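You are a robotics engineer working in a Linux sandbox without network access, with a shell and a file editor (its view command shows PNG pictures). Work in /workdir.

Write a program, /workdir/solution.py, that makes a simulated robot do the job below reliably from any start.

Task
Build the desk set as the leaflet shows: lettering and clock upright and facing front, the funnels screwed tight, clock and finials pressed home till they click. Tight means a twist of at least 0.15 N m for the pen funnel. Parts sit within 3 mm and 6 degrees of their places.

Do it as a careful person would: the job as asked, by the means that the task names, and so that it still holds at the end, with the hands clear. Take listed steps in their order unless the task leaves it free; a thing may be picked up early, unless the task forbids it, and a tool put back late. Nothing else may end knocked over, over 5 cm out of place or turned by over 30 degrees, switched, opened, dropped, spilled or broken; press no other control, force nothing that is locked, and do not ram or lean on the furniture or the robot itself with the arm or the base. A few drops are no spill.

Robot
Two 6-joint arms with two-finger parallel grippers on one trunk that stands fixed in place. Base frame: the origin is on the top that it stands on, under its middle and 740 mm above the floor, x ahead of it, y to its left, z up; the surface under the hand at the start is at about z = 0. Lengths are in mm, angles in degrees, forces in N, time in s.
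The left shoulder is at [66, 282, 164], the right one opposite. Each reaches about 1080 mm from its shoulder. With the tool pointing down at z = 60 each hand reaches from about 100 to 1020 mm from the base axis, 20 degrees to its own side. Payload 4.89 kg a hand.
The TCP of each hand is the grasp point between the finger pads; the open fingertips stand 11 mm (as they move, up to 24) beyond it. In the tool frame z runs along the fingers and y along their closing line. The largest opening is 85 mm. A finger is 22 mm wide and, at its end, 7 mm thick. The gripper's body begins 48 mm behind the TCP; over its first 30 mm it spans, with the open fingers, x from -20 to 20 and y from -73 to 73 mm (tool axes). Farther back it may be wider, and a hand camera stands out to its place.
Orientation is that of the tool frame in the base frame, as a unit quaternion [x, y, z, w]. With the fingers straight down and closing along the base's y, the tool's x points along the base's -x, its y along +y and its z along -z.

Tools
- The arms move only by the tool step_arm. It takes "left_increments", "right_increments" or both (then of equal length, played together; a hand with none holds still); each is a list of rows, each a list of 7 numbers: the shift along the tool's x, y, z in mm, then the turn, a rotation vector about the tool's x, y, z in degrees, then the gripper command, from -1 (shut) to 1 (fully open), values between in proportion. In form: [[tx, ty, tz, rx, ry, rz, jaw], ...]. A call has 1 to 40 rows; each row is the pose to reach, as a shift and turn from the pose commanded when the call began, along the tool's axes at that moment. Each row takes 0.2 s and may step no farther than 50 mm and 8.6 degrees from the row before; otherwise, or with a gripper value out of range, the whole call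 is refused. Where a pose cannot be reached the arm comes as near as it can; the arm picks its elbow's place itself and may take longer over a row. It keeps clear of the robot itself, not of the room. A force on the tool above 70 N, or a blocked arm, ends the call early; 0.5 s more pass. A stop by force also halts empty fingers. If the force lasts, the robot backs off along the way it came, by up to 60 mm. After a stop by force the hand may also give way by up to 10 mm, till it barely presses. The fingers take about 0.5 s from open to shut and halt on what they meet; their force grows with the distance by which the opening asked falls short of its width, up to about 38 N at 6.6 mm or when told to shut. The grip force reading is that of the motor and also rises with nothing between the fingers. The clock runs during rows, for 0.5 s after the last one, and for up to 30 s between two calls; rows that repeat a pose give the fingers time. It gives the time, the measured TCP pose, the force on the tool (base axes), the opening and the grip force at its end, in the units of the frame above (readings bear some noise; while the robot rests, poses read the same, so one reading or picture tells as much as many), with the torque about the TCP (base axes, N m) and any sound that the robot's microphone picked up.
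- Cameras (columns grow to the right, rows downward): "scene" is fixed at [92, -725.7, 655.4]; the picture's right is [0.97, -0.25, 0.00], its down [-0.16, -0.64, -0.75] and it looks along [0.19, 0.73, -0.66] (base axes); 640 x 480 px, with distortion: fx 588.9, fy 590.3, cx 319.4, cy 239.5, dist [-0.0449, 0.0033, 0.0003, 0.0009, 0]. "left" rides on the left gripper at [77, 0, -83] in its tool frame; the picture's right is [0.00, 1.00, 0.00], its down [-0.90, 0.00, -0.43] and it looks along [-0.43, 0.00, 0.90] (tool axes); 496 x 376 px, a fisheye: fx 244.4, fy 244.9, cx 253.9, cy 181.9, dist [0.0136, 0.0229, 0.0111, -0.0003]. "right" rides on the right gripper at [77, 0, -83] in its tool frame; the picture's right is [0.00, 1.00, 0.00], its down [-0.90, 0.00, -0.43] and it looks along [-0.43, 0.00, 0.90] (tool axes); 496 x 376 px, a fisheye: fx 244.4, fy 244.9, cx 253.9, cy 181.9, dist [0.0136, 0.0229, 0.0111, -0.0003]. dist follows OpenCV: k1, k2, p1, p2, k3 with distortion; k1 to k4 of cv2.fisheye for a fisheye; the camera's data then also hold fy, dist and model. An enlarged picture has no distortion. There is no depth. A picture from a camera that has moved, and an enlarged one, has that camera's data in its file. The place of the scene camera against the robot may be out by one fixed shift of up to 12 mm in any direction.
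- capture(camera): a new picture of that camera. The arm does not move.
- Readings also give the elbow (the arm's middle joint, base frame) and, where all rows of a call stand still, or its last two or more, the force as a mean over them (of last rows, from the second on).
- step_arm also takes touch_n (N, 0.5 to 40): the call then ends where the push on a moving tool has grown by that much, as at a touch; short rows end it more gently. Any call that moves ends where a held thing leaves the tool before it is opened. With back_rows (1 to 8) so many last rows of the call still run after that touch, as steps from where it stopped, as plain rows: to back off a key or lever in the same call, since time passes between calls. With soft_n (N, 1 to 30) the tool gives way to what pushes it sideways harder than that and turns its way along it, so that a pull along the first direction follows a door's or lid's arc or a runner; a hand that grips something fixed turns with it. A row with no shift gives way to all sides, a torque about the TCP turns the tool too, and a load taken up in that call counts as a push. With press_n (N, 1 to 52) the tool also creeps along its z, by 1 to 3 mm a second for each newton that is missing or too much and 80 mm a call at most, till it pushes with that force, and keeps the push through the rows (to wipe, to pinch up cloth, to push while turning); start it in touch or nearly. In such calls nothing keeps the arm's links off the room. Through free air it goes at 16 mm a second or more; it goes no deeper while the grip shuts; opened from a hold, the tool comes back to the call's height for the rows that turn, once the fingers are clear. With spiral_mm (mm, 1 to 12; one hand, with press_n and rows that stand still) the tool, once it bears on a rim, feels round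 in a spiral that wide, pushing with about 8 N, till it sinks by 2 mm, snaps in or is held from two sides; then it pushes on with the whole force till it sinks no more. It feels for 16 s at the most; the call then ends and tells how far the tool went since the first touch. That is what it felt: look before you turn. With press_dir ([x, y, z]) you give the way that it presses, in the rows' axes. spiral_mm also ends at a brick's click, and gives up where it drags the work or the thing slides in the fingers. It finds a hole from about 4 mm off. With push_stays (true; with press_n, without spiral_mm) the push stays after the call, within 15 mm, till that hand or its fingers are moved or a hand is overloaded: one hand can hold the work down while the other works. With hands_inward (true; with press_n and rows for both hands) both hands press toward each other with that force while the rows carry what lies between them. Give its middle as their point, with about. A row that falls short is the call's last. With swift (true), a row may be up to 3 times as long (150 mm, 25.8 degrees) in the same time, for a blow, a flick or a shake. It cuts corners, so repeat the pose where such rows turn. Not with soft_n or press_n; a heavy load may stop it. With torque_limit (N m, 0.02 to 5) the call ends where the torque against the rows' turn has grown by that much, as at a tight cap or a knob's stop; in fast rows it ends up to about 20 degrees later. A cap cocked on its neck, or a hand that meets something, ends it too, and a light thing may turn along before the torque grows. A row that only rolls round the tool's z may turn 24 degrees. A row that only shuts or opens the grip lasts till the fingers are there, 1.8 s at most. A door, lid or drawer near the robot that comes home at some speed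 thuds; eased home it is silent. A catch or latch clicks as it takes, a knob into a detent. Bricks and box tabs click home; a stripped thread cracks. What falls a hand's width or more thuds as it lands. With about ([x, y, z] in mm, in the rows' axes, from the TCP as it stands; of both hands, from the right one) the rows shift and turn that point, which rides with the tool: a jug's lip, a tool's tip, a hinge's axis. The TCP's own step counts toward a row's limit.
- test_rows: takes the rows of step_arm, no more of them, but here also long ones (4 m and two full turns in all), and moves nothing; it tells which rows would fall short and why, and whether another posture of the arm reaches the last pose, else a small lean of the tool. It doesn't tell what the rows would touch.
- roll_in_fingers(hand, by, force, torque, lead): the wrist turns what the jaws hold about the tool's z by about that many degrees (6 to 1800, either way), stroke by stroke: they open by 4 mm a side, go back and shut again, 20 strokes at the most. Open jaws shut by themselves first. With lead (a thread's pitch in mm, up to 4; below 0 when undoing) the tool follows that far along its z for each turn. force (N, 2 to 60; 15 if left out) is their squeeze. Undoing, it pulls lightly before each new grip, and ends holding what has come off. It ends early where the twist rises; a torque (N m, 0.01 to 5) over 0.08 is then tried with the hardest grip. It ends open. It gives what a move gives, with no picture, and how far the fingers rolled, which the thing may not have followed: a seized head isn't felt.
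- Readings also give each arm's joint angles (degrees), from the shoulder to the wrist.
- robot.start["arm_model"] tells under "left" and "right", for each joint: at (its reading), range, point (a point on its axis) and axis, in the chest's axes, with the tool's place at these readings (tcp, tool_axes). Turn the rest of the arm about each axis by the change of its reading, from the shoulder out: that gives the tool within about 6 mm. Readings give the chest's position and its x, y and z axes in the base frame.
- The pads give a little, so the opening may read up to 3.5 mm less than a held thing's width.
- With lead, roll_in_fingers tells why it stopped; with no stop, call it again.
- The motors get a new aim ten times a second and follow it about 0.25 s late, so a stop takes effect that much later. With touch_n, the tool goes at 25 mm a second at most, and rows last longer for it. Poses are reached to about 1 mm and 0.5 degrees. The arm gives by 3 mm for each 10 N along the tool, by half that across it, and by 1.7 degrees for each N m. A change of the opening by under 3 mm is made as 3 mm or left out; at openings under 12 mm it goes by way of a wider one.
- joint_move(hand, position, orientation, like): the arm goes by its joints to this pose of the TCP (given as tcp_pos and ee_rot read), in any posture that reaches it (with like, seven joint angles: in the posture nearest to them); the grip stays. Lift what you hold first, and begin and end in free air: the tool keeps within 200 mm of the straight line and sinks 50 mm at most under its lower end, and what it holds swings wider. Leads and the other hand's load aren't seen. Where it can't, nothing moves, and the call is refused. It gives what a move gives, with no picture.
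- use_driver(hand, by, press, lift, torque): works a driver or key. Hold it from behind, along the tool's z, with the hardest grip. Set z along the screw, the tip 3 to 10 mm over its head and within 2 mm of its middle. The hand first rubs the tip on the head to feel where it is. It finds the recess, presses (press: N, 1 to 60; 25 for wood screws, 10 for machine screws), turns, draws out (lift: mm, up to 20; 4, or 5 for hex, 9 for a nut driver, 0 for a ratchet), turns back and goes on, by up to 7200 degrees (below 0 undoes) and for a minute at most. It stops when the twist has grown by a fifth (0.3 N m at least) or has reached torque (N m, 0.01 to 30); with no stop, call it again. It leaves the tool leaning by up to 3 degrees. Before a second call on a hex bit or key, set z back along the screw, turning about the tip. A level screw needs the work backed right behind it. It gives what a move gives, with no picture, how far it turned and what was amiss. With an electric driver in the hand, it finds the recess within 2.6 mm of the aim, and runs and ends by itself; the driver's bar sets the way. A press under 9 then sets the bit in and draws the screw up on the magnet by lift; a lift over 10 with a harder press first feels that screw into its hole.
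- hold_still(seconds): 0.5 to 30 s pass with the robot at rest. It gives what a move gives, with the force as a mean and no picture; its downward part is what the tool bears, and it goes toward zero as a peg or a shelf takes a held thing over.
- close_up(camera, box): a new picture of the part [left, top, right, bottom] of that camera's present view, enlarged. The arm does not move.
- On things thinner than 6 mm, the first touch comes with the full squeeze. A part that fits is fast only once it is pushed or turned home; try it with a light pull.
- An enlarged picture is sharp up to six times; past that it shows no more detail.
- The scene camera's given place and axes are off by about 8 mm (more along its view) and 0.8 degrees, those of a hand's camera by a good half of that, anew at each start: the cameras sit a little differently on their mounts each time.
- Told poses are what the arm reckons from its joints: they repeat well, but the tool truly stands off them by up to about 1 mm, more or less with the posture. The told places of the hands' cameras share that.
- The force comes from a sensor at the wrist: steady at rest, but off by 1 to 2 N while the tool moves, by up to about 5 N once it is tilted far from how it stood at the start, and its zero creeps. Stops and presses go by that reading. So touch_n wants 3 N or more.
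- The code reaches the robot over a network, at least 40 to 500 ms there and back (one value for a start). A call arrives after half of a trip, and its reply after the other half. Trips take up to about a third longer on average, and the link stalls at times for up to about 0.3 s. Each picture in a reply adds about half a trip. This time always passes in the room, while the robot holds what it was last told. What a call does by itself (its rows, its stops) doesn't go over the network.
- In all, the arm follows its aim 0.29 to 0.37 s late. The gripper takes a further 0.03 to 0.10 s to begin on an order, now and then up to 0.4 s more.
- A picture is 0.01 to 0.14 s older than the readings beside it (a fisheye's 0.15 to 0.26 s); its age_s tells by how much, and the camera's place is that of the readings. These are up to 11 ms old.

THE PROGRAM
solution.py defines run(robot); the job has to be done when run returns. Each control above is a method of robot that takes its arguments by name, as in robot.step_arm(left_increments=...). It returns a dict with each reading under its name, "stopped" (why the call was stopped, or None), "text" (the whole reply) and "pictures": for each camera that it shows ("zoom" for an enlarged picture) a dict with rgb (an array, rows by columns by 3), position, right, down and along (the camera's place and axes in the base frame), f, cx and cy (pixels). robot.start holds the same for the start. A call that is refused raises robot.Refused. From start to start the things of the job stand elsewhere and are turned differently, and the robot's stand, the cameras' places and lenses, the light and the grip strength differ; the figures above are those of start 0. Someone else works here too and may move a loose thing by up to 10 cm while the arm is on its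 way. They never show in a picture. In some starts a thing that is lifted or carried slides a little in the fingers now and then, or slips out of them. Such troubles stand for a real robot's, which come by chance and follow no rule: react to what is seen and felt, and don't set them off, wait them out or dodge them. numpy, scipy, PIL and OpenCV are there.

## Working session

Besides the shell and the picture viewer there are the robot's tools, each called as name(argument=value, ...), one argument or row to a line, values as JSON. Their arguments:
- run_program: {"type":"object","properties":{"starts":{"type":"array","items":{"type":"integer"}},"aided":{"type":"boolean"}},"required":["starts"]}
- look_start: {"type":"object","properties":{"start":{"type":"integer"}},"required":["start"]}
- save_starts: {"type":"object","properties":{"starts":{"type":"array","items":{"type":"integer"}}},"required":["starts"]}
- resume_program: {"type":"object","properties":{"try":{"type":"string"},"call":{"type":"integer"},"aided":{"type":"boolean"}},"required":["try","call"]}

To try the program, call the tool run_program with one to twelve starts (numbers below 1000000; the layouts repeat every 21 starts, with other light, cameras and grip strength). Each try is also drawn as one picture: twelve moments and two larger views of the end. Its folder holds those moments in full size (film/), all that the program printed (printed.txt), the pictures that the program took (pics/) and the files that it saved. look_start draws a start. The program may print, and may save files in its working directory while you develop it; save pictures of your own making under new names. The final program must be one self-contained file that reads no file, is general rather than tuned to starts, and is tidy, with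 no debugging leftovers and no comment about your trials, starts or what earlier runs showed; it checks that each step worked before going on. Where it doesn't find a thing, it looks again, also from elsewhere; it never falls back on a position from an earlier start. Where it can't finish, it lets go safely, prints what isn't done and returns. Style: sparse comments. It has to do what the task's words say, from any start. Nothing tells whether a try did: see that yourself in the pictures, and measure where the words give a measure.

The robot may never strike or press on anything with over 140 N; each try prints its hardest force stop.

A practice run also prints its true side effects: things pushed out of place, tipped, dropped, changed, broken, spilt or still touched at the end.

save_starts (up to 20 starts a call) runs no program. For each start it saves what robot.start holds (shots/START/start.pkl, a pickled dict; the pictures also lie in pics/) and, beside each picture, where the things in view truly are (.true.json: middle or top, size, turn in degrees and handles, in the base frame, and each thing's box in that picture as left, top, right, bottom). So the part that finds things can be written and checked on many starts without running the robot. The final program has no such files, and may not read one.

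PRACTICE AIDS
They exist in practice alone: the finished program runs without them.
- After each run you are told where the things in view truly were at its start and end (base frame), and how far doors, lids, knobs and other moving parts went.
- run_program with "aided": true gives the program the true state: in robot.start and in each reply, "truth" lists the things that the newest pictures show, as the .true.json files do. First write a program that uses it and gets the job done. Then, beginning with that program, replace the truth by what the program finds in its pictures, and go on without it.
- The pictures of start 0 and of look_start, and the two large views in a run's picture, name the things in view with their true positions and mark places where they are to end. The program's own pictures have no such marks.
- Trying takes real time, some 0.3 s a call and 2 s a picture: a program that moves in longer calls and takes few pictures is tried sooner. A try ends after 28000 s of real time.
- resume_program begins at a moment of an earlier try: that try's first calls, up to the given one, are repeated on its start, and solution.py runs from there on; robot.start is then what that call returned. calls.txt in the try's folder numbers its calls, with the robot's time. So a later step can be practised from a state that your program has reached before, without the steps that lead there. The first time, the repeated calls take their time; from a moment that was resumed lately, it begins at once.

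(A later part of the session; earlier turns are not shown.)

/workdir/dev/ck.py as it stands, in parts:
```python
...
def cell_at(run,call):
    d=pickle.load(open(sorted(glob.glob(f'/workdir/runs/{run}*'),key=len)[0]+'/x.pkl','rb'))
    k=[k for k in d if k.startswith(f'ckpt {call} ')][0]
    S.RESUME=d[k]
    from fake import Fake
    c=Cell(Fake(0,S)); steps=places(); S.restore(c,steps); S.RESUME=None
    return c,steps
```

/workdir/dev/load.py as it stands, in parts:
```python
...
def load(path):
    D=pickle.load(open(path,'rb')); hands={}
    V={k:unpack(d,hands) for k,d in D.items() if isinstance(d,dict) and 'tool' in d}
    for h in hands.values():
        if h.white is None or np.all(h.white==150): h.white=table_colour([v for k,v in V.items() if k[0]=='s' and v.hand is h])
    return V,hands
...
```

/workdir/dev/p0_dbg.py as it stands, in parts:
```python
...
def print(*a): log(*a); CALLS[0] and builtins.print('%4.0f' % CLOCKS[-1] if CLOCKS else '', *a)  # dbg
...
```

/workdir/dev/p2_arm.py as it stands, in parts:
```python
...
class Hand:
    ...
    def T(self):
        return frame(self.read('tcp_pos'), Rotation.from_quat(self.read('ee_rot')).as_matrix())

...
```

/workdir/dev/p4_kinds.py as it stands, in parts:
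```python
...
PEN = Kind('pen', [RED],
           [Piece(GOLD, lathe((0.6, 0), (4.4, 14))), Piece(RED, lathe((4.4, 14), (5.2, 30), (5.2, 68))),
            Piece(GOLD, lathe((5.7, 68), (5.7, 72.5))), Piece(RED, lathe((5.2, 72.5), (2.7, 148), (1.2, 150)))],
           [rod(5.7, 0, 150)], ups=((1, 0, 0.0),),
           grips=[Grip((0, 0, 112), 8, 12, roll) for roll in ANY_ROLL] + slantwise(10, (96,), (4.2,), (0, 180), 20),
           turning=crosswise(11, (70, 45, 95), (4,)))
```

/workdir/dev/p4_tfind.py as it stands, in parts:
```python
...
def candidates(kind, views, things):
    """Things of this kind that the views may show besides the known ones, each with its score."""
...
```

View /tmp/o.png

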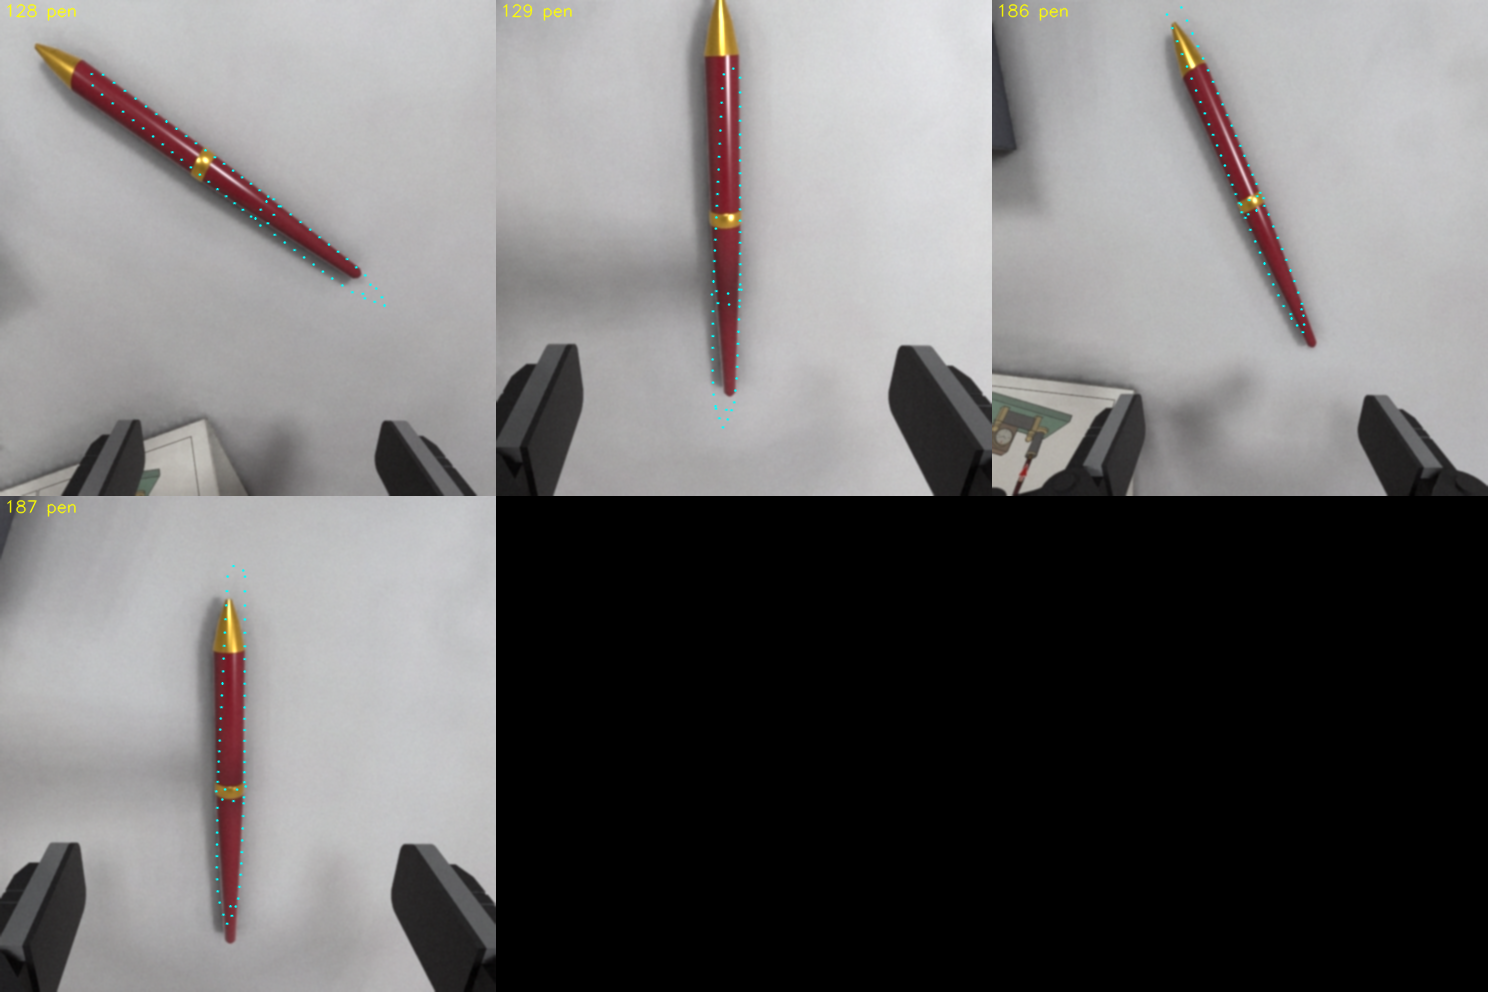

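```bash
cd /workdir && cat dev/load.py dev/ck.py dev/show.py dev/p0_dbg.py dev/x_mess.py dev/x_m1.py dev/build.sh dev/ed.py
```

```text
import sys,pickle,types,glob,time,json; sys.path[:0]=['/workdir','/workdir/dev']
import numpy as np
import solution as S
from solution import *
from mont import mont
np.set_printoptions(precision=2,suppress=True,linewidth=200)
def unpack(d,hands):
    if 'png' in d: d['rgb']=cv2.imdecode(d.pop('png'),1)
    v=View.__new__(View); v.__dict__.update({k:d[k] for k in('rgb','f','centre','tool','width')}); v.masks={}; v.extra=d
    if d['name'] not in hands: hands[d['name']]=types.SimpleNamespace(name=d['name'],white=d.get('white'))
    hands[d['name']].lens=d['lens'].copy()
    v.hand=hands[d['name']]; return v
def load(path):
    D=pickle.load(open(path,'rb')); hands={}
    V={k:unpack(d,hands) for k,d in D.items() if isinstance(d,dict) and 'tool' in d}
    for h in hands.values():
        if h.white is None or np.all(h.white==150): h.white=table_colour([v for k,v in V.items() if k[0]=='s' and v.hand is h])
    return V,hands
PAL=np.array([[200,200,200],[255,200,0],[150,80,30],[255,0,0],[0,160,0],[0,0,0],[255,255,255],[80,80,255]],np.uint8)
def labels(v):
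    m=np.array([np.full(v.rgb.shape[:2],127)]+[v.mask(c) for c in range(1,8)]); return PAL[m.argmax(0)]
RUNS={3:'012_start3',13:'012_start13',8:'013_start8',5:'013_start5',12:'013_start12',7:'013_start7',17:'014_start17',16:'014_start16'}
def truth(s):
    th={}
    for c in ['scene','left','right']:
        for t in json.load(open(f'/workdir/shots/{s%21}/pics/000_{c}.true.json'))['things']: th[(t['name'],tuple(t['centre']))]=t
    return list(th.values())
def overlay(v,things,im=None,edges=False,others=()):
    im=np.ascontiguousarray(np.uint8(np.clip(v.balanced*170,0,255))) if im is None else im
    for t in things:
        for piece,P,at,n,_ in outline(v,v.camera,t.pose_in(v),t,backdrop(v,t,others)):
            for a in at: cv2.circle(im,np.int32(a*8).tolist(),7,(0,255,255),-1,cv2.LINE_AA,3)
    return im
from why import *
import pickle,glob
def cell_at(run,call):
    d=pickle.load(open(sorted(glob.glob(f'/workdir/runs/{run}*'),key=len)[0]+'/x.pkl','rb'))
    k=[k for k in d if k.startswith(f'ckpt {call} ')][0]
    S.RESUME=d[k]
    from fake import Fake
    c=Cell(Fake(0,S)); steps=places(); S.restore(c,steps); S.RESUME=None
    return c,steps
from load import *
KINDS={k.name:k for k in vars(S).values() if isinstance(k,Kind)}
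def things_of(v):
    out=[]
    for n,T,sunk,held in v.extra['things']:
        t=Thing(KINDS[n],T,sunk); t.isheld=held; t.oriented=True; out.append(t)
    return out
def pic(v,lines=True):
    im=np.ascontiguousarray(np.uint8(np.clip(v.balanced*170,0,255)))
    if lines:
        ts=[t for t in things_of(v) if t.kind not in (RACK,BOARD,NEXT_DOOR,LEAFLET) and v.shows(t.middle,-100)]
        for t in ts:
            for piece,P,at,n,_ in outline(v,v.camera,t.T,t,(np.zeros(im.shape[:2],np.uint8),)*2):
                for a in at[::2]: cv2.circle(im,np.int32(a*8).tolist(),5,(0,255,255),-1,cv2.LINE_AA,3)
    return im
if __name__=='__main__':
    V,H=load(sys.argv[1] if sys.argv[1].endswith('pkl') else glob.glob(f'/workdir/runs/{sys.argv[1]}*')[0]+'/x.pkl')
    if len(sys.argv)<3: print(list(V)); sys.exit()
    ks=list(V); sel=[]
    for a in sys.argv[2].split(','):
        if '-' in a: x,y=a.split('-'); sel+=ks[int(x):int(y)+1]
        else: sel.append(ks[int(a)])
    lines=not(len(sys.argv)>3 and sys.argv[3]=='raw')
    mont([pic(V[k],lines) for k in sel],'/tmp/o.png',cols=min(len(sel),3 if len(sel)<10 else 4),names=sel)
import pickle, time, base64, types  # dbg
import numpy as np  # dbg
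np.set_printoptions(precision=2, suppress=True, linewidth=200)  # dbg
SAVED, CLOCKS, CALLS, RESUME, TRUTH = {}, [], [0], None, {}  # dbg
STEPS, STOP, SKIP = [], None, ()  # dbg
def exit(): raise SystemExit  # dbg
import builtins, io  # dbg
LOG = io.StringIO()  # dbg
def log(*a): builtins.print('%4.0f' % CLOCKS[-1] if CLOCKS else '', *a, file=LOG if CALLS[0] else None)  # dbg
def print(*a): log(*a); CALLS[0] and builtins.print('%4.0f' % CLOCKS[-1] if CLOCKS else '', *a)  # dbg
def keep(v, name, things=()):  # dbg
    import cv2  # dbg
    SAVED['%03d %s' % (sum('tool' in d for d in SAVED.values()), name)] = dict(png=cv2.imencode('.png', v.rgb)[1], f=v.f, centre=v.centre, tool=v.tool, width=v.width, name=v.hand.name, lens=v.hand.lens, white=v.hand.white,  # dbg
        things=[(t.kind.name, t.pose_in(v).copy(), t.sunk, t.holder is v.hand) for t in things])  # dbg
class Counted:  # dbg
    def __init__(self, robot):  # dbg
        self.robot, self.Refused, self.start = robot, robot.Refused, dict(robot.start)  # dbg
        if RESUME:  # dbg
            self.start.update(RESUME['start']); CALLS[0] = RESUME['call']  # dbg
    def __getattr__(self, name):  # dbg
        def call(**kw):  # dbg
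            r = getattr(self.robot, name)(**kw); CALLS[0] += 1  # dbg
            if r.get('truth'): TRUTH['last'] = r['truth']  # dbg
            return r  # dbg
        return call  # dbg
def mark(cell, steps, name, **more):  # dbg
    ts = cell.things  # dbg
    at = lambda t: next((k for k, u in enumerate(ts) if u is t), None)  # dbg
    s = cell.robot.start  # dbg
    SAVED['ckpt %d %s' % (CALLS[0], name)] = dict(call=CALLS[0], more=more, fixed=list(cell.fixed), base=at(cell.base),  # dbg
        start=dict(arm_model=s['arm_model'], pictures={n: {**s['pictures'][n], 'rgb': s['pictures'][n]['rgb'] * 0} for n in ('left', 'right')}),  # dbg
        things=[(t.kind.name, t.T.copy(), t.sunk, at(t.seat), t.settled) for t in ts], steps=[(at(p.thing), 0) for p in steps],  # dbg
        hands=[(h.lens, h.white, list(h.mounts), h.asked, h.held and (at(h.held.thing), h.held.pose, h.held.width, h.held.point)) for h in cell.hands])  # dbg
    log('ckpt', CALLS[0], name)  # dbg
def restore(cell, steps):  # dbg
    R = RESUME  # dbg
    kinds = {k.name: k for k in globals().values() if isinstance(k, Kind)}  # dbg
    ts = cell.things = [Thing(kinds[n], T, sunk) for n, T, sunk, _, _ in R['things']]  # dbg
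    get = lambda k: None if k is None else ts[k]  # dbg
    for t, (*_, seat, settled) in zip(ts, R['things']): t.seat, t.settled, t.oriented, t.fitted = get(seat), settled, seat == R['base'], seat == R['base']  # dbg
    if len(R['steps']) < len(steps): steps.pop(1); steps[0].kind = CASED_CLOCK  # dbg
    for p, (k, done) in zip(steps, R['steps']): p.thing = get(k)  # dbg
    cell.base, cell.fixed = get(R['base']), R['fixed']  # dbg
    for h in cell.hands: h.calibrated = True  # dbg
    for h, (h.lens, h.white, h.mounts, h.asked, held) in zip(cell.hands, R['hands']):  # dbg
        if held: h.held = Load(ts[held[0]], *(tuple(held[1:]) + (ts[held[0]].kind.grips[0].point,))[:3]); ts[held[0]].holder = h; ts[held[0]].oriented = True  # dbg
    return R['more']  # dbg
def truths(*words):  # dbg
    for t in TRUTH.get('last', ()):  # dbg
        if any(w in t['name'] for w in words): log('    true', t['name'], t['centre'], 'yaw', t['yaw'], 'tilt', t['tilt'])  # dbg
def balk(hand, reply):  # dbg
    other = Hand(hand.robot, 'left' if hand.name == 'right' else 'right'); other.reply = reply  # dbg
    a, b = arm_beads(hand, hand.q, hand.width), arm_beads(other, other.q, other.width)  # dbg
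    d = np.linalg.norm(a[:, None, :3] - b[:, :3], axis=2) - a[:, 3:] - b[:, 3]  # dbg
    log('    balk', hand.name, hand.q.round(1).tolist(), other.q.round(1).tolist(), hand.width, other.width, 'gap %.1f' % d.min(), np.unravel_index(d.argmin(), d.shape), 'trunk %.1f' % block_gap(TRUNK, a[6:]))  # dbg

MESS, _make_room = [], make_room
def topple(cell, kind, angle, height, which=0, where=None):
    """Takes a part and lets it fall, turned by angle from upright (or from its first rest), from this height."""
    thing = cell.loose(kind)[which]
    hand = cell.hands[int(thing.middle[1] < 0)]
    views = examine(cell, hand, thing, DOWN)
    best = None
    spots = [where] if where is not None else free_spots(cell, thing)[:4]
    for h in (hand, cell.other(hand)):
        space = cell.space(h, [thing])
        for cost, grip, spare in sorted(takes(space, thing, kind.grips + kind.turning), key=lambda t: t[0])[:60]:
            side = unit(grip.tool[:3, 2] * [-1, -1, 0]) if np.hypot(*grip.tool[:2, 2]) > .1 else grip.tool[:3, 0]
            c, s, _ = heading(angle)
            rest = moved(kind.resting(c * Z + s * side), height * Z)
            for spot in spots:
                poses = np.array([upright(spot, yaw) @ rest @ grip.tool for yaw in range(0, 360, 20)])
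                costs = effort(space, poses, grip.width, 16, 30 * Z) + cost + 40 * (1 + poses[:, 2, 2])
                if costs.min() < np.inf and (best is None or costs.min() < best[0]):
                    best = costs.min(), h, grip, spare, poses[costs.argmin()]
        if best: break
    if not best: return print('cannot topple', kind.name)
    _, h, grip, spare, pose = best
    if h is not hand: views = examine(cell, h, thing, thing.T @ grip.tool)
    take(cell, Move(h, grip, spare), thing, views)
    cell.travel(h, pose)
    let_go(h, min(grip.width + 30, OPEN), 10)
    h.move(moved(h.T, 60 * Z))
    thing.T = upright(thing.middle * [1, 1, 0]) @ kind.rests[0]
    cell.tried.clear()
    print('toppled', kind.name, thing.middle.round())
def make_room(cell):
    if MESS:
        while MESS:
            try: topple(cell, *MESS.pop(0))
            except Trouble as t: print('mess:', t); dropped(cell)
        return True
    return _make_room(cell)
MESS += [(CLOCK, 125, 12), (ROSETTE, 120, 25), (PEN, 35, 15), (PEN, 20, 60, 1)]
TROUBLES = 12
#!/bin/bash
# -f: final build without the debugging lines
cd /workdir/dev
if [ "$1" = "-f" ]; then cat p[1-9]_*.py | grep -v '# dbg$' > ../solution.py; else cat p[0-9]_*.py "$@" > ../solution.py; fi
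python3 -c "import ast;ast.parse(open('/workdir/solution.py').read())"
def sub(path, a, b, n=1):
    path='/workdir/dev/'+path if not path.startswith('/') else path
    s=open(path).read(); assert a in s, (path,a); open(path,'w').write(s.replace(a,b) if n==0 else s.replace(a,b,n))
import re
def replace_def(path, name, text, indent=''):
    path='/workdir/dev/'+path; s=open(path).read()
    m=re.search(r'^%sdef %s\(.*?(?=^%sdef |^%s@|^def |^class |^# ---|\Z)' % (indent,name,indent,indent), s, re.S|re.M); assert m, name
    tail=m[0][len(m[0].rstrip('\n')):]
    open(path,'w').write(s[:m.start()]+text.strip('\n')+tail+s[m.end():])
```

```bash
cd /workdir && cat dev/p6_plan.py
```

```text
# ---------------------------------------------------------------- choosing hands and grips

class Place:
    """Where a part belongs on the base, on which earlier parts it rests, and how deep it goes in along its way."""

    def __init__(self, kind, pose, depth, hosts=(), way=-Z, sunk=TOP):
        self.kind, self.pose, self.depth, self.hosts, self.way, self.sunk = kind, pose, depth, hosts, way, sunk
        self.standoff = depth + (STANDOFF if way[2] else 8)
        self.thing = None

    def goal(self, base):
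        """The part's pose as its hosts stand now."""
        if len(self.hosts) == 2:
            a, b = (apply(host.thing.T, (5, 0, 52)) for host in self.hosts)
            return upright((a + b) / 2 - self.depth * Z, np.degrees(np.arctan2(*(b - a)[1::-1])))
        if self.hosts:
            host = self.hosts[0]
            mouth = apply(inv(host.pose), self.pose[:3, 3] - self.depth * self.way)
            if self.kind.round and self.way[2]:
                return moved(base.T @ self.pose, apply(host.thing.T, mouth) - apply(base.T @ host.pose, mouth))
            return host.thing.T @ inv(host.pose) @ self.pose
        return base.T @ self.pose


def places():
    """The leaflet's steps, in their order."""
    case = Place(CASE, shift(*CASE_AT, TOP - 10), 10)
    clock = Place(CLOCK, case.pose @ CLOCK_IN_CASE, 7.5, [case], Y)
    pillars = [Place(PILLAR, upright((*at, TOP - 12), 180 * (at[0] > 0)), 12) for at in PILLARS_AT]
    sign = Place(SIGN, shift(0, PILLARS_AT[0][1], TOP + 4), 36, pillars)
    finials = [Place(FINIAL, pillar.pose @ shift(z=52), 6, [pillar]) for pillar in pillars]
    rosettes = [Place(ROSETTE, shift(*at, TOP), STUD_TOP - TOP) for at in STUDS_AT]
    funnels = [Place(FUNNEL, shift(*at, TOP + 9), STUD_TOP - TOP - 9) for at in STUDS_AT]
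    pens = [Place(PEN, funnel.pose @ shift(z=15), 45, [funnel], sunk=TOP + 69) for funnel in funnels]
    return [case, clock, *pillars, sign, *finials, *rosettes, *funnels, *pens]


class Load:
    def __init__(self, thing, pose, width, point):
        self.thing, self.pose, self.width, self.point = thing, pose, width, point
        self.down, self.unsure, self.attempts = -(thing.T @ inv(pose))[2, :3], False, 0

    def grip(self):
        grip = Grip(self.point, self.width, 0, 0)
        grip.tool = inv(self.pose)
        return grip

    def fit_for_use(self):
        """Whether the part may be fitted as it is held: pressing and screwing want the fingers along its axis."""
        kind = self.thing.kind
        slant = angle_between(self.pose[:3, 2], -Z)
        return kind is SIGN or self.attempts < 2 and slant < {FUNNEL: 4, FINIAL: 25}.get(kind, 180)

    def beads(self):
        return carried(self.pose, self.thing.kind.beads)


class Move:
    """One carry: to the part's place (spun about its own axis), or else to a resting pose, let go with a lean from that."""

    def __init__(self, hand, grip, spare, spin=np.eye(4), rest=None, lean=None):
        self.hand, self.grip, self.spare, self.spin, self.rest, self.lean = hand, grip, spare, spin, rest, lean


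SPARES, RELEASE, STANDOFF, APPROACH, RETREAT = (16, 9), 9, 30, 55, 25
TOPPLES = [(30, 2), (50, 2), (62, 3), (68, 4), (70, 8)]


def shifted(poses, offsets):
    """Each pose with each of the offsets added to its position."""
    poses = np.repeat(poses[:, None], len(offsets), 1)
    poses[..., :3, 3] += offsets
    return poses


def effort(space, tools, width, spare, out, back=RETREAT, loose=False):
    """How awkward it is to take or leave a part at each tool pose; infinite where it can't be done.

    The part goes in or out by the shift out. A loose one may also come back the way the hand went.
    """
    cost = np.full(len(tools), np.inf)
    some = np.flatnonzero(space.slack(tools, width + spare) > 0)
    if len(some):
        backs = space.slack(tools[some, None] @ np.array([shift(z=-d) for d in (10, back / 2, back)]), min(width + spare, OPEN))
        lifts = space.slack(shifted(tools[some], np.outer((0, 0.5, 1), out)), width)
        q = space.arm.joints(tools[some])
        limit = np.minimum(q - JOINT_RANGE[:, 0], JOINT_RANGE[:, 1] - q).min(1)
        strain = np.maximum(0, 14 - backs[:, -1]) + np.maximum(0, 20 - limit) / 2
        cost[some] = np.where(backs.min(1) > 0, strain + np.where(lifts.min(1) > 0, 0, 8 if loose else np.inf), np.inf)
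    return cost


def way_out(thing):
    """The lift that frees a part from where it stands."""
    if thing.sunk > thing.T[2, 3]:
        return thing.T[:3, 2] * (thing.sunk - thing.T[2, 3] + STANDOFF)
    return Z * (STANDOFF + 10)


def takes(space, thing, grips):
    """The grips by which a hand can take the thing, as (cost, grip, spare opening)."""
    best = {}
    for width, (k, spare) in itertools.product({g.width for g in grips}, enumerate(SPARES)):
        some = [g for g in grips if g.width == width and g not in best and (thing.T @ g.tool)[2, 2] < -0.3]
        if some:
            costs = effort(space, thing.T @ np.array([g.tool for g in some]), width, spare, way_out(thing), APPROACH, not thing.seat)
            best.update({g: (cost + g.cost + 6 * k, g, spare) for cost, g in zip(costs, some) if cost < np.inf})
    return list(best.values())


def fittings(space, place, base, grips):
    """For each grip with which a hand can fit the part: the costs and the spins about the part's axis."""
    goal, out = place.goal(base), -base.T[:3, :3] @ place.way * place.standoff
    spins = np.array([turn(Z, a) for a in ANY_ROLL] if place.kind.round and place.way[2] else [np.eye(4)])
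    found, alike = {}, {}
    for grip in grips:
        roll = turn(Z, yaw_of(grip.tool @ turn(Z, 90))) if len(spins) > 1 else np.eye(4)
        key = np.round(inv(roll) @ grip.tool, 2).tobytes().replace(np.float64(-0.0).tobytes(), np.float64(0).tobytes())
        if key not in alike:
            alike[key] = effort(space, goal @ spins @ inv(roll) @ grip.tool, grip.width, place.kind.release, out)
        if alike[key].min() < np.inf:
            found[grip] = alike[key] + 2 * (place.kind is FUNNEL) * np.isinf(alike[key]).sum(), spins @ inv(roll)
    return found


def prop_poses():
    """Poses, in the case's frame, at which shut fingers touch its back, and how far from the clock's axis they do."""
    fingers, poses, misses = finger_beads(0), [], []
    leans = [(0, 0), *itertools.product(range(-90, 91, 30), (12, 25, 40, 55))]
    for (x, z), (side, tilt), roll in itertools.product(((0, 60), (0, 80), (13, 80), (-13, 80)), leans, range(0, 360, 45)):
        T = shift(x, 0, z) @ turn(Z, side) @ turn(X, -tilt) @ DOWN @ turn(Z, roll) @ shift(z=3 - tip(0))
        behind = carried(T, fingers)
        behind = behind[(np.abs(behind[:, 0]) < 29 + behind[:, 3]) & (behind[:, 2] < 89 + behind[:, 3])]
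        x, y, z, radius = behind[np.argmin(behind[:, 1] - behind[:, 3])]
        if abs(x) < 22:
            poses.append(moved(T, Y * (11 + radius - y)))
            misses.append(np.hypot(2 * x, z - 60))
    return np.array(poses), np.array(misses)


def props(cell, hand, case, tools):
    """For each of the hand's poses at the clock, the other hand's poses behind the case, as (cost, pose), best first."""
    helper = cell.other(hand)
    poses, misses = prop_poses()
    poses, back = case.T @ poses, case.T[:3, 1]
    slack = cell.space(helper, [case]).slack(shifted(poses, np.outer((0, 3), back)), 0).min(1)
    poses, slack, misses = poses[slack > 0], slack[slack > 0], misses[slack > 0]
    q = helper.arm.joints(poses)
    limit = np.minimum(q - JOINT_RANGE[:, 0], JOINT_RANGE[:, 1] - q).min(1)
    strain = np.maximum(0, 12 - slack) + np.maximum(0, 20 - limit) / 2 + 5 * (1 + poses[:, :3, 2] @ back) + misses / 5
    found, arms = [], arm_beads(helper, q, 0)
    for tool in tools:
        gaps = gap_between(arms, arm_beads(hand, hand.arm.joints(tool), 45)) - ARM_GAP if len(poses) else slack
        costs = strain + np.maximum(0, 10 - gaps) + 8 * np.maximum(0, 1 - gaps)
        found.append([(costs[k], poses[k]) for k in np.argsort(costs) if gaps[k] > -7])
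    return found


def pressings(cell, hand, place, grips):
    """As fittings, for the clock: only the grips that leave the other hand room behind the case."""
    fits = fittings(cell.space(hand, cell.loose(CLOCK)), place, cell.base, grips)
    backings = props(cell, hand, place.hosts[0].thing, [place.goal(cell.base) @ grip.tool for grip in fits])
    return {grip: (costs + found[0][0], spins) for (grip, (costs, spins)), found in zip(fits.items(), backings) if found}


def roomy(cell, T, limit):
    """Whether, with the base at this pose, the two hands could press the clock in with no more than so much strain."""
    trial, (case, clock, *_) = copy(cell), places()
    trial.base, case.thing = Thing(BASE, T), Thing(CASE, T @ case.pose)
    trial.things = [trial.base, case.thing] + [t for t in cell.things if t.kind not in (BASE, CASE)]
    return any(costs.min() + grip.cost < limit for hand in cell.hands
               for grip, (costs, _) in pressings(trial, hand, clock, CLOCK.grips).items())


def drags(cell):
    """Small clear moves of the base to where there is room for the clock, as (hand, tool poses in the case's socket).

    Parted fingers are stiff only across the socket, so they turn the base or shift it that way.
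    """
    base = cell.base
    blocks = cell.body() + [b for t in cell.things if base not in (t, t.seat) for b in t.blocks()]
    options = itertools.product((0, 13, -13, 23, -23, 50, -50), (0, 20, -20, 40, -40))
    for angle, way in sorted(options, key=lambda o: abs(o[0]) ** 1.2 + abs(o[1]))[1:]:
        goal = base.T @ shift(y=way) @ turn(Z, angle)
        path = np.array([base.T] + line(base.T, goal @ turn(Z, 4 * np.sign(angle)), 4, 2))
        beads = carried(path, BASE.beads)
        gaps, rear = block_gap(blocks, beads), beads[..., 0].min(1)
        if gaps.min() < min(gaps[0] - 1, 10) or rear.min() < min(rear[0], PLAN[0, 0, 0] + 20):
            continue
        holds = [(hand, path @ grip.tool) for hand in cell.hands for grip in SOCKET_GRIPS]
        costs = [effort(cell.space(hand, [base]), tools, SOCKET_WIDTH, 0, 40 * Z).max() for hand, tools in holds]
        if min(costs) < np.inf and roomy(cell, goal, 22):
            yield holds[int(np.argmin(costs))]


def free_spots(cell, thing):
    """Bare places on the table, the roomiest near the thing first."""
    spots = np.array([(x, y, 20.0, 0) for x in range(130, 520, 26) for y in range(-420, 421, 26)])
    blocks = cell.body(110) + [b for t in cell.things if t is not thing for b in t.blocks()]
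    room = block_gap(blocks, spots[:, None], 90.0) - thing.kind.radius / 2
    order = np.argsort(0.12 * np.linalg.norm(spots[:, :2] - thing.middle[:2], axis=1) - room)
    chosen = []
    for spot in spots[order][room[order] > 22, :3] * [1, 1, 0]:
        if all(np.linalg.norm(spot - other) > 45 for other in chosen):
            chosen.append(spot)
    return chosen[:14]


def laying(kind, rest, grip):
    """The lean from a resting pose with which this grip can leave the part, or None. A disc may topple onto its back."""
    leans = [np.eye(4)]
    if kind in (CLOCK, ROSETTE) and rest[2, 2] > 0.999:
        side = unit(grip.tool[:3, 2] * [-1, -1, 0])
        for angle, drop in TOPPLES:
            cos, sin, _ = heading(angle)
            leans.append(moved(kind.resting(cos * Z + sin * side), drop * Z - kind.high[0] * (1 - cos) * side))
    for lean in leans:
        tool = rest @ lean @ grip.tool
        palm, fingers = (block_gap([TABLE], carried(tool, spheres)) for spheres in (PALM, finger_beads(grip.width)))
        if tool[2, 2] < -0.3 and palm > 6.5 and fingers > 0.45:
            return lean
    return None


def plan(cell, thing, place, prefer=None):
    """The next carry that brings the thing to its place or nearer to that, with its cost; None if there is none."""
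    kind = thing.kind
    spaces = {hand: cell.space(hand, [thing]) for hand in cell.hands}
    present = [thing.holder.held.grip()] if thing.holder else []
    grips = kind.grips + [grip for grip in present if thing.holder.held.fit_for_use()]
    fits = {hand: pressings(cell, hand, place, grips) if kind is CLOCK else fittings(space, place, cell.base, grips)
            for hand, space in spaces.items()}

    def swing(hand, A, B):
        return np.linalg.norm((hand.arm.joints(A) - hand.arm.joints(B)) * LEVERS, axis=-1) / 150

    def dislike(hand, grip):
        return 15 * cell.tried.count((hand, grip)) + 12 * (prefer not in (None, hand))

    def ways_to_hold(hand, part, grips):
        if part.holder:
            return [(0, grip, RELEASE) for grip in present if grip in grips and hand is part.holder]
        return takes(spaces[hand], part, [grip for grip in grips if grip not in present])

    def direct(part):
        moves = []
        for hand in cell.hands:
            for cost, grip, spare in ways_to_hold(hand, part, list(fits[hand])):
                costs, spins = fits[hand][grip]
                costs = costs + np.nan_to_num(swing(hand, part.T @ grip.tool, place.goal(cell.base) @ spins @ grip.tool))
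                cost += dislike(hand, grip) * (part is thing) + np.linalg.norm(part.middle - hand.arm.foot * hand.arm.mirror) / 200
                moves.append((cost + costs.min(), Move(hand, grip, spare, spins[costs.argmin()])))
        return min(moves, key=lambda m: m[0], default=(np.inf, None))

    def turnable(part):
        return min([cost for hand in cell.hands for cost, _, _ in takes(spaces[hand], part, righting)], default=np.inf), None

    best = straight = direct(thing)
    if best[0] < (np.inf if present else 45):
        return best
    holds = [(hand, *take) for hand in cell.hands for take in ways_to_hold(hand, thing, kind.turning + kind.grips + present)]
    ready = next((rest for rest in kind.rests if rest[2, 2] > 0.999), kind.rests[0])
    for rest, onward in [(ready, direct)] + [(rest, turnable) for rest in kind.rests if rest[2, 2] < 0.1][:1]:
        if onward is turnable:
            righting = [grip for grip in kind.turning + kind.grips if laying(kind, np.eye(4), grip) is not None]
        lays = [(cost + dislike(hand, grip) + 30 * (1 - lean[2, 2]), hand, grip, spare, lean)
                for hand, cost, grip, spare in holds if (lean := laying(kind, rest, grip)) is not None]
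        for spot in free_spots(cell, thing):
            poses, ways = np.array([upright(spot, yaw) @ rest for yaw in range(0, 360, 20)]), []
            for cost, hand, grip, spare, lean in sorted(lays, key=lambda lay: lay[0])[:6]:
                tools = poses @ lean @ grip.tool
                costs = effort(spaces[hand], tools, grip.width, RELEASE, STANDOFF * Z)
                costs += cost + np.nan_to_num(swing(hand, thing.T @ grip.tool, tools))
                ways += [(c, k, Move(hand, grip, spare, rest=poses[k], lean=lean)) for k, c in enumerate(costs) if c < np.inf]
            after = {}
            for cost, k, move in sorted(ways, key=lambda w: w[0]):
                fresh = k not in after and not any(np.allclose(poses[k], old) for old in thing.laid)
                if fresh and len(after) < (2 if kind.round and kind is not CLOCK and onward is direct else 9):
                    after[k] = onward(Thing(kind, poses[k]))[0]
                    best = min(best, (cost + after[k] + (25 if onward is direct else 75), move), key=lambda b: b[0])
            if best[0] < (60 if onward is direct else 110) and best is not straight:
                break
        if best[1]:
            break
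    return best
```

```bash
cd /workdir && cat > dev/tpen.py <<'EOF'
from ck import *
from builtins import print
def go(run, ck, ranges):
    V,H=load(f'/workdir/runs/{run}/x.pkl'); ks=list(V)
    c,steps=cell_at(run,ck)
    things=[t for t in c.things if t.kind is not PEN]
    for r in ranges:
        views=[V[ks[i]] for i in r]
        t0=time.time()
        cs=sorted(candidates(PEN,views,things),key=lambda c:-c[0])
        print(ks[r[0]],len(views),'%.1fs'%(time.time()-t0))
        for s,t in cs[:6]: print('   %.2f'%s,t.middle,t.T[:3,2])
if __name__=='__main__':
    go('045_start15',494,[range(28,46),range(130,148),list(range(130,148))+list(range(162,186)),[128,129],[186,187]])
EOF
dev/build.sh; ./py dev/tpen.py; grep -n -E "pen" runs/045_start45/log.txt | cut -c1-200 | tail -40
```

```text
028 survey 18 2.9s
   0.67 [378.49 179.46   4.76] [ 0.87  0.49 -0.02]
   0.41 [367.75 173.44   5.73] [-0.88 -0.47  0.01]
   0.33 [382.05 181.47   5.65] [-0.89 -0.46  0.01]
   0.32 [391.9  186.78   5.13] [-0.89 -0.46  0.01]
   0.31 [401.16 408.47   5.69] [-0.89 -0.45  0.02]
   0.29 [402.31 409.04   5.8 ] [-0.89 -0.45  0.01]
130 survey 18 2.8s
   0.67 [378.84 179.22   4.76] [ 0.87  0.49 -0.02]
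   0.40 [367.31 173.05   6.04] [-0.88 -0.47  0.02]
   0.32 [392.39 186.78   5.32] [-0.89 -0.46  0.02]
   0.31 [401.32 408.25   5.84] [-0.89 -0.45  0.02]
   0.31 [401.24 408.2    5.87] [-0.89 -0.45  0.02]
   0.28 [365.95 389.18   6.31] [-0.88 -0.48  0.02]
130 survey 42 5.2s
   0.42 [374.81 394.34   5.6 ] [-0.88 -0.47  0.02]
   0.41 [395.09 188.35   5.56] [ 0.87  0.48 -0.02]
   0.40 [367.41 173.05   5.85] [-0.88 -0.47 -0.  ]
   0.40 [368.47 173.86   5.73] [-0.88 -0.47  0.02]
   0.40 [368.64 173.97   5.76] [-0.88 -0.47  0.02]
   0.32 [393.52 187.09   6.05] [-0.89 -0.46  0.01]
128 pen 2 0.8s
186 pen 2 0.7s
296:1558 ckpt 547 pen
297:1578   examined pen left [0.95] [-0.41 -0.74  0.71]
299:1578 pen left cost 26 tilt 45 to place
302:1592 Trying again: a finger met something at the pen.
303:1592 ckpt 560 pen
304:1603   examined pen left [0.95] [-0.16 -0.18  0.66]
306:1603 pen left cost 27 tilt 35 to place
309:1618 Trying again: a finger met something at the pen.
310:1618 ckpt 570 pen
311:1629   examined pen left [0.96] [-0.55 -0.31  1.32]
313:1629 pen left cost 41 tilt 45 to place
316:1643 Trying again: a finger met something at the pen.
317:1643 ckpt 580 pen
318:1654   examined pen left [0.95] [-0.34 -0.26  0.82]
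320:1654 pen left cost 42 tilt 35 to place
323:1669 Trying again: a finger met something at the pen.
324:1669 ckpt 590 pen
325:1687   examined pen right [0.94] [-0.81 -0.06  1.18]
327:1687 pen right cost 52 tilt 90 to [293.52 360.35   5.7 ]
331:1702 ckpt 602 held pen
334:1714 ckpt 608 pen
335:1723   examined pen right [0.93] [-1.17  3.5   1.07]
337:1723 pen right cost 52 tilt 90 to [306.55 337.79   5.7 ]
341:1739 ckpt 619 held pen
344:1750 ckpt 625 pen
345:1772   examined pen left [0.95, 0.4, 0.39] [-1.67  3.22 -0.35]
347:1772 pen left cost 36 tilt 55 to place
351:1788 ckpt 638 held pen
360:1816   verify pen [ 0.32 -0.44  0.37 -1.45  0.28 -0.03] share 0.52 cover 0.17
361:1816 ckpt 650 pen
362:1827   examined pen left [0.95] [-0.29 -1.38  1.34]
364:1827 pen left cost 57 tilt 90 to [293.52  22.35   5.7 ]
368:1843 ckpt 661 held pen
371:1855 ckpt 667 pen
372:1870   examined pen left [0.95, 0.4, 0.39] [ 1.57 -3.16 -0.29]
374:1870 pen left cost 32 tilt 55 to place
378:1885 ckpt 679 held pen
388:1917   verify pen [-0.26 -0.92 -0.73  0.59  0.24  0.02] share 0.69 cover 0.45
409:1949   verify pen [ 0.06 -0.15 -0.7  -0.07  0.5  -0.06] share 0.78 cover 0.54
410:1949   verify pen [-0.   -0.69 -1.93  0.7   0.3  -0.13] share 0.84 cover 0.58
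```

```bash
cd /workdir && sed -n 296,390p runs/045_start45/log.txt | cut -c1-200; cat dev/p5_space.py | sed -n 1,110p
```

```text
1558 ckpt 547 pen
1578   examined pen left [0.95] [-0.41 -0.74  0.71]
1578   at [365.11 374.76   5.87] axis [0.86 0.51 0.  ] yaw -160.6 share 0.94 True
1578 pen left cost 26 tilt 45 to place
1585   pre-grasp [-0.01 -0.13  0.15  0.01  0.03 -0.  ] share 0.95
1590   feel None left 2.70 off [ 0.18 -0.14  2.69  0.14  0.29 -0.36] F [ 0.8 -0.5  3.9] 
1592 Trying again: a finger met something at the pen.
1592 ckpt 560 pen
1603   examined pen left [0.95] [-0.16 -0.18  0.66]
1603   at [365.15 374.88   5.81] axis [0.86 0.51 0.  ] yaw -154.5 share 0.94 True
1603 pen left cost 27 tilt 35 to place
1610   pre-grasp [-0.17  0.13  0.24  0.02  0.03 -0.  ] share 0.95
1616   feel None left 4.15 off [ 0.79 -0.12  4.13 -0.16  0.37  0.02] F [ 1.9 -0.9  7.5] 
1618 Trying again: a finger met something at the pen.
1618 ckpt 570 pen
1629   examined pen left [0.96] [-0.55 -0.31  1.32]
1629   at [365.04 374.74   5.93] axis [ 0.86  0.51 -0.  ] yaw 32.1 share 0.93 True
1629 pen left cost 41 tilt 45 to place
1636   pre-grasp [-0.19 -0.03  0.31 -0.    0.02 -0.  ] share 0.96
1641   feel None left 2.48 off [ 0.16 -0.19  2.48  0.07  0.55 -0.04] F [ 1.5 -0.9  3.8] 
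1643 Trying again: a finger met something at the pen.
1643 ckpt 580 pen
1654   examined pen left [0.95] [-0.34 -0.26  0.82]
1654   at [365.1  374.77   5.85] axis [ 0.86  0.51 -0.  ] yaw 37.9 share 0.94 True
1654 pen left cost 42 tilt 35 to place
1661   pre-grasp [-0.3  -0.08  0.3   0.02  0.01 -0.  ] share 0.95
1667   feel stopped in row 3 (left hand): the force on the tool changed by as much as was asked; the commanded pose now lies on the row's line, as far along as the tool got left 4.51 off [ 1.21 -0.23 
1669 Trying again: a finger met something at the pen.
1669 ckpt 590 pen
1687   examined pen right [0.94] [-0.81 -0.06  1.18]
1687   at [364.62 375.03   5.89] axis [ 0.86  0.52 -0.  ] yaw 33.9 share 0.93 True
1687 pen right cost 52 tilt 90 to [293.52 360.35   5.7 ]
1692   pre-grasp [ 0.24  0.   -0.15  0.01  0.   -0.  ] share 0.94
1698   feel None left 0.31 off [ 0.08  0.07 -0.31  0.03 -0.12  0.26] F [ 0.1  0.9 -0.1] 
1700   width 10.9 42.1 F [0.  0.8 0.1]
1702 ckpt 602 held pen
1704   load [ 0.37  0.44 -0.06 -0.    0.01  0.01] shares [0.84 0.79 8.  ] 10.9
1710   feel None left 0.76 off [ 0.15  0.51 -0.8   0.13  0.04 -0.02] F [0.5 0.6 2.4] 
1714 ckpt 608 pen
1723   examined pen right [0.93] [-1.17  3.5   1.07]
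1723   at [362.65 389.96   5.93] axis [ 0.94  0.34 -0.  ] yaw -1.8 share 0.92 True
1723 pen right cost 52 tilt 90 to [306.55 337.79   5.7 ]
1729   pre-grasp [ 0.36 -0.12  0.01  0.   -0.    0.  ] share 0.93
1734   feel None left -0.34 off [-0.15 -0.13  0.34 -0.01  0.11  0.45] F [0.1 0.7 0.5] 
1736   width 10.9 41.9 F [0.4 0.9 0.4]
1739 ckpt 619 held pen
1741   load [ 0.38  0.42 -0.06 -0.    0.   -0.03] shares [0.83 0.79 8.  ] 10.9
1746   feel None left 1.04 off [-0.49 -0.   -1.05 -0.04  0.01 -0.27] F [0.3 0.4 2.2] 
1750 ckpt 625 pen
1772   examined pen left [0.95, 0.4, 0.39] [-1.67  3.22 -0.35]
1772   at [362.76 389.62   5.65] axis [0.77 0.64 0.  ] yaw -163.7 share 0.94 True
1772 pen left cost 36 tilt 55 to place
1779   pre-grasp [ 0.03  0.05  0.05 -0.01 -0.08 -0.  ] share 0.94
1784   feel None left 0.20 off [ 0.76  0.41  0.05 -0.08  0.14 -0.1 ] F [ 1.5 -0.3 -0.5] 
1786   width 9.8 41.9 F [ 1.5 -0.4 -0.7]
1788 ckpt 638 held pen
1797   base [ 0.78 -0.43 -0.37 -0.01 -0.01 -0.13] share 1.00
1797   host [ 0.07 -0.06  0.16 -0.69 -0.29 -0.08] share 0.94
1801   load [-0.33 -0.02 -0.18  0.04 -0.02  0.05] shares [ 0.66  0.66 15.  ] 9.8
1801   base [-0.01 -0.37  0.   -0.    0.    0.1 ] share 0.65
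1801   host [-0.26  0.04  0.02 -0.63 -0.37 -0.08] share 0.74
1804   above [-0.09 -0.37  0.06  0.42 -0.24  0.3 ]
1806   above [ 0.56 -0.01 -0.07 -0.26  0.21 -0.11]
1812   slid None False short -0.31 [-0.41 -0.51 -0.05 -0.32  0.56 -0.17] F [ 1.1  1.2 11.7] 
1816   verify pen [ 0.32 -0.44  0.37 -1.45  0.28 -0.03] share 0.52 cover 0.17
1816 ckpt 650 pen
1827   examined pen left [0.95] [-0.29 -1.38  1.34]
1827   at [416.59 168.61   5.88] axis [0.86 0.51 0.  ] yaw -145.6 share 0.93 True
1827 pen left cost 57 tilt 90 to [293.52  22.35   5.7 ]
1833   pre-grasp [ 0.23 -0.11 -0.13  0.01  0.02  0.  ] share 0.93
1839   feel None left -0.39 off [ 0.39  0.14  0.38 -0.44 -0.09  0.03] F [ 1.3  0.  -1.1] 
1840   width 10.9 41.9 F [ 1.5  0.2 -1. ]
1843 ckpt 661 held pen
1846   load [ 0.21 -0.32  0.02 -0.    0.02  0.18] shares [0.82 0.78 8.  ] 10.9
1851   feel None left 1.02 off [-0.39 -0.03 -1.01  0.06  0.15  0.14] F [1.3 0.5 1.2] 
1855 ckpt 667 pen
1870   examined pen left [0.95, 0.4, 0.39] [ 1.57 -3.16 -0.29]
1870   at [365.98  44.95   5.65] axis [ 0.94  0.34 -0.  ] yaw -19.0 share 0.94 True
1870 pen left cost 32 tilt 55 to place
1876   pre-grasp [-0.01  0.09  0.07  0.01 -0.11  0.  ] share 0.94
1880   feel None left -0.84 off [ 0.55 -0.15 -0.66  0.07 -0.24  0.06] F [ 1.5 -0.6 -1. ] 
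1882   width 9.4 41.9 F [ 1.5 -0.6 -1.2]
1885 ckpt 679 held pen
1896   base [-0.55  0.78  0.03 -0.01  0.   -0.58] share 0.99
1896   host [ 0.09 -0.03  0.18 -0.72  0.23 -0.02] share 0.92
1899   load [-0.3  -0.12 -0.3  -0.01 -0.07 -0.01] shares [ 0.56  0.54 15.  ] 9.4
1899   base [ 0.   -0.04 -0.   -0.   -0.    0.01] share 0.58
1899   host [-0.12  0.02  0.05 -0.77  0.16 -0.03] share 0.63
1903   above [-0.03 -0.33  0.51 -0.13 -0.01  0.08]
1905   above [-0.43 -0.08 -0.05 -0.13 -0.01  0.08]
1910   slid None False short 3.78 [ 2.87  0.02 -2.48 -0.13 -0.01  0.08] F [ 2.1 -0.9 -1.4] 
1913   slid None False short -0.32 [-0.76  0.16 -0.52  0.25  0.61 -0.36] F [ 3.1 -0.5  7.3] 
1917   verify pen [-0.26 -0.92 -0.73  0.59  0.24  0.02] share 0.69 cover 0.45
1934   base [ 0.43  0.88 -0.08 -0.   -0.    0.55] share 0.93
1934   verify cased clock [ 0.03 -0.05 -0.14  0.23  0.13  0.57] share 0.61 cover 0.28


# ---------------------------------------------------------------- keeping clear

PARKS = [np.array([a, -38, 100, 62, 90, 0], float) for a in (-20, 20, 60, 95, -60)]
BODY_GAP, FOREARM_GAP, TRUNK_GAP, ARM_GAP = 25.0, 32.0, 13.0, 28.0
LEVERS = np.array([9, 9, 7, 5, 4.5, 1.8])
TRAVEL_GAP = 15.0
UNSEEN = [block((-300, -900, 0), (430, 900, 160)), block((430, -900, 0), (900, 900, 270))]


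def arm_beads(hand, q, width=OPEN):
    gripper = np.vstack([PALM, finger_beads(width)[::6]])
    return np.concatenate([hand.arm.links(q), carried(hand.arm.pose(q), gripper)], -2)


class Space:
    """Judges stacks of poses of one hand against the room, the trunk and both arms."""

    def __init__(self, cell, hand, blocks, others):
        self.arm, self.refused, self.blocks, self.others = hand.arm, hand.refused, blocks, others
        self.body, self.daring = cell.body(), cell.daring

    def gaps(self, q, T, width, load):
        links, palm, near = self.arm.links(q), carried(T, PALM), finger_beads(width)
        near = carried(T, near if load is None else np.vstack([near, load]))
        room = np.minimum(block_gap(self.blocks + self.body, near) - 0.4,
                          block_gap(self.blocks, np.concatenate([palm, links[:, 15:]], 1)) - 6)
        gripper = np.concatenate([palm, near[:, near[0, :, 3] > 5][:, ::2]], 1)
        moving = np.concatenate([gripper, links[:, 6:]], 1)
        own = [block_gap(TRUNK, moving) - TRUNK_GAP,
               gap_between(np.concatenate([gripper, links[:, WRIST]], 1), links[:, UPPER]) - BODY_GAP,
               gap_between(np.concatenate([gripper, links[:, -3:]], 1), links[:, FORE]) - FOREARM_GAP,
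               np.max([gap_between(moving, other) for other in self.others], 0) - ARM_GAP]
        shunned = [np.linalg.norm((q - posture) * LEVERS, axis=1) - 20 for posture in self.refused]
        return room, np.min([np.min(own, 0) + self.daring, *shunned], 0)

    def slack(self, poses, width, load=None):
        """The spare distance at each pose; below zero a pose is not to be used."""
        T = np.reshape(poses, (-1, 4, 4))
        q = self.arm.joints(T)
        least = np.full(len(T), -99.0)
        reached = np.flatnonzero(~np.isnan(q[:, 0]))
        for k in range(0, len(reached), 200):
            some = reached[k:k + 200]
            least[some] = np.minimum(*self.gaps(q[some], T[some], width, load))
        return least.reshape(np.shape(poses)[:-2])

    def swing(self, qa, qb, step):
        return np.linspace(qa, qb, int(np.linalg.norm((qb - qa) * LEVERS) / step) + 2)

    def route(self, start, goal, width, load=None):
        """A clear way from start to goal as a list of poses, or None. It rises first if it leads far, and slows near things."""
        ends = np.array([start, goal])
        q_ends = self.arm.joints(ends)
        if np.isnan(q_ends).any():
            return None
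        room_ends, own_ends = self.gaps(q_ends, ends, width, load)

        def clear(q, widening):
            away = np.linalg.norm((q[:, None] - q_ends) * LEVERS, axis=2)
            some = (away.min(1) < 200) | (np.arange(len(q)) % 3 == (len(q) - 1) % 3)
            room, own = self.gaps(q[some], self.arm.pose(q[some]), width, load)
            wanted = np.minimum(np.minimum(room_ends, 3) - 1 + widening * away[some], TRAVEL_GAP).min(1)
            return np.all(room >= wanted) and np.all(own >= np.minimum(own_ends - 2 + 0.03 * away[some], 0).min(1))

        def joined(qa, qb):
            return clear(self.swing(qa, qb, 8), 0.08)

        def raised(T, height):
            q = self.arm.joints(np.array([T] + line(T, moved(T, Z * max(0, height - T[2, 3])), 7)))
            return list(q[::4]) + [q[-1]] if np.isfinite(q).all() and clear(q, 0.03) else None

        span = np.linalg.norm((q_ends[0] - q_ends[1]) * LEVERS)
        stops = None
        heights = (0, 150, 210, 270, 340) if span < 330 else (210, 270, 150, 340, 0) if load is None else (110, 160, 210, 270, 340, 0)
        for height in heights:
            out, back = raised(start, height), raised(goal, height)
            if out and back and joined(out[-1], back[-1]):
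                stops = out + back[::-1]
                break
        if stops is None:
            out, back = (next(filter(None, (raised(T, h) for h in (270, 210, 150))), [q]) for T, q in zip(ends, q_ends))
            middle = search(out[-1], back[-1], joined)
            if middle is None:
                return None
            stops = out + middle + back[::-1]
        fine = np.concatenate([self.swing(a, b, 8) for a, b in zip(stops, stops[1:])])
        poses, way = self.arm.pose(fine), [start]
        strides = minimum_filter1d(np.clip(2.2 * self.gaps(fine, poses, width, load)[0], 12, 46), 9)
        for here, ahead, stride in zip(poses, poses[1:], strides):
            if len(line(way[-1], ahead, stride)) > 1:
                way.append(here)
        return way[1:] + [goal]


def search(qa, qb, joined):
    """Stops between two postures, found by growing a tree from each; None if the trees don't meet."""
    draw = np.random.default_rng(0)
    trees = [[qa]], [[qb]]

    def nearest(tree, q):
        return min(tree, key=lambda branch: np.linalg.norm((branch[-1] - q) * LEVERS))

    for k in range(500):
        aim = qa + (qb - qa) * draw.random() + draw.normal(0, [25, 22, 25, 30, 18, 50]) + [0, -5, -12, -15, 0, 0]
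        aim = np.clip(aim, JOINT_RANGE[:, 0] + 3, JOINT_RANGE[:, 1] - 3)
        branch = nearest(trees[k % 2], aim)
        q = branch[-1] + (aim - branch[-1]) * min(1, draw.uniform(60, 400) / np.linalg.norm((aim - branch[-1]) * LEVERS))
        if not joined(branch[-1], q):
```

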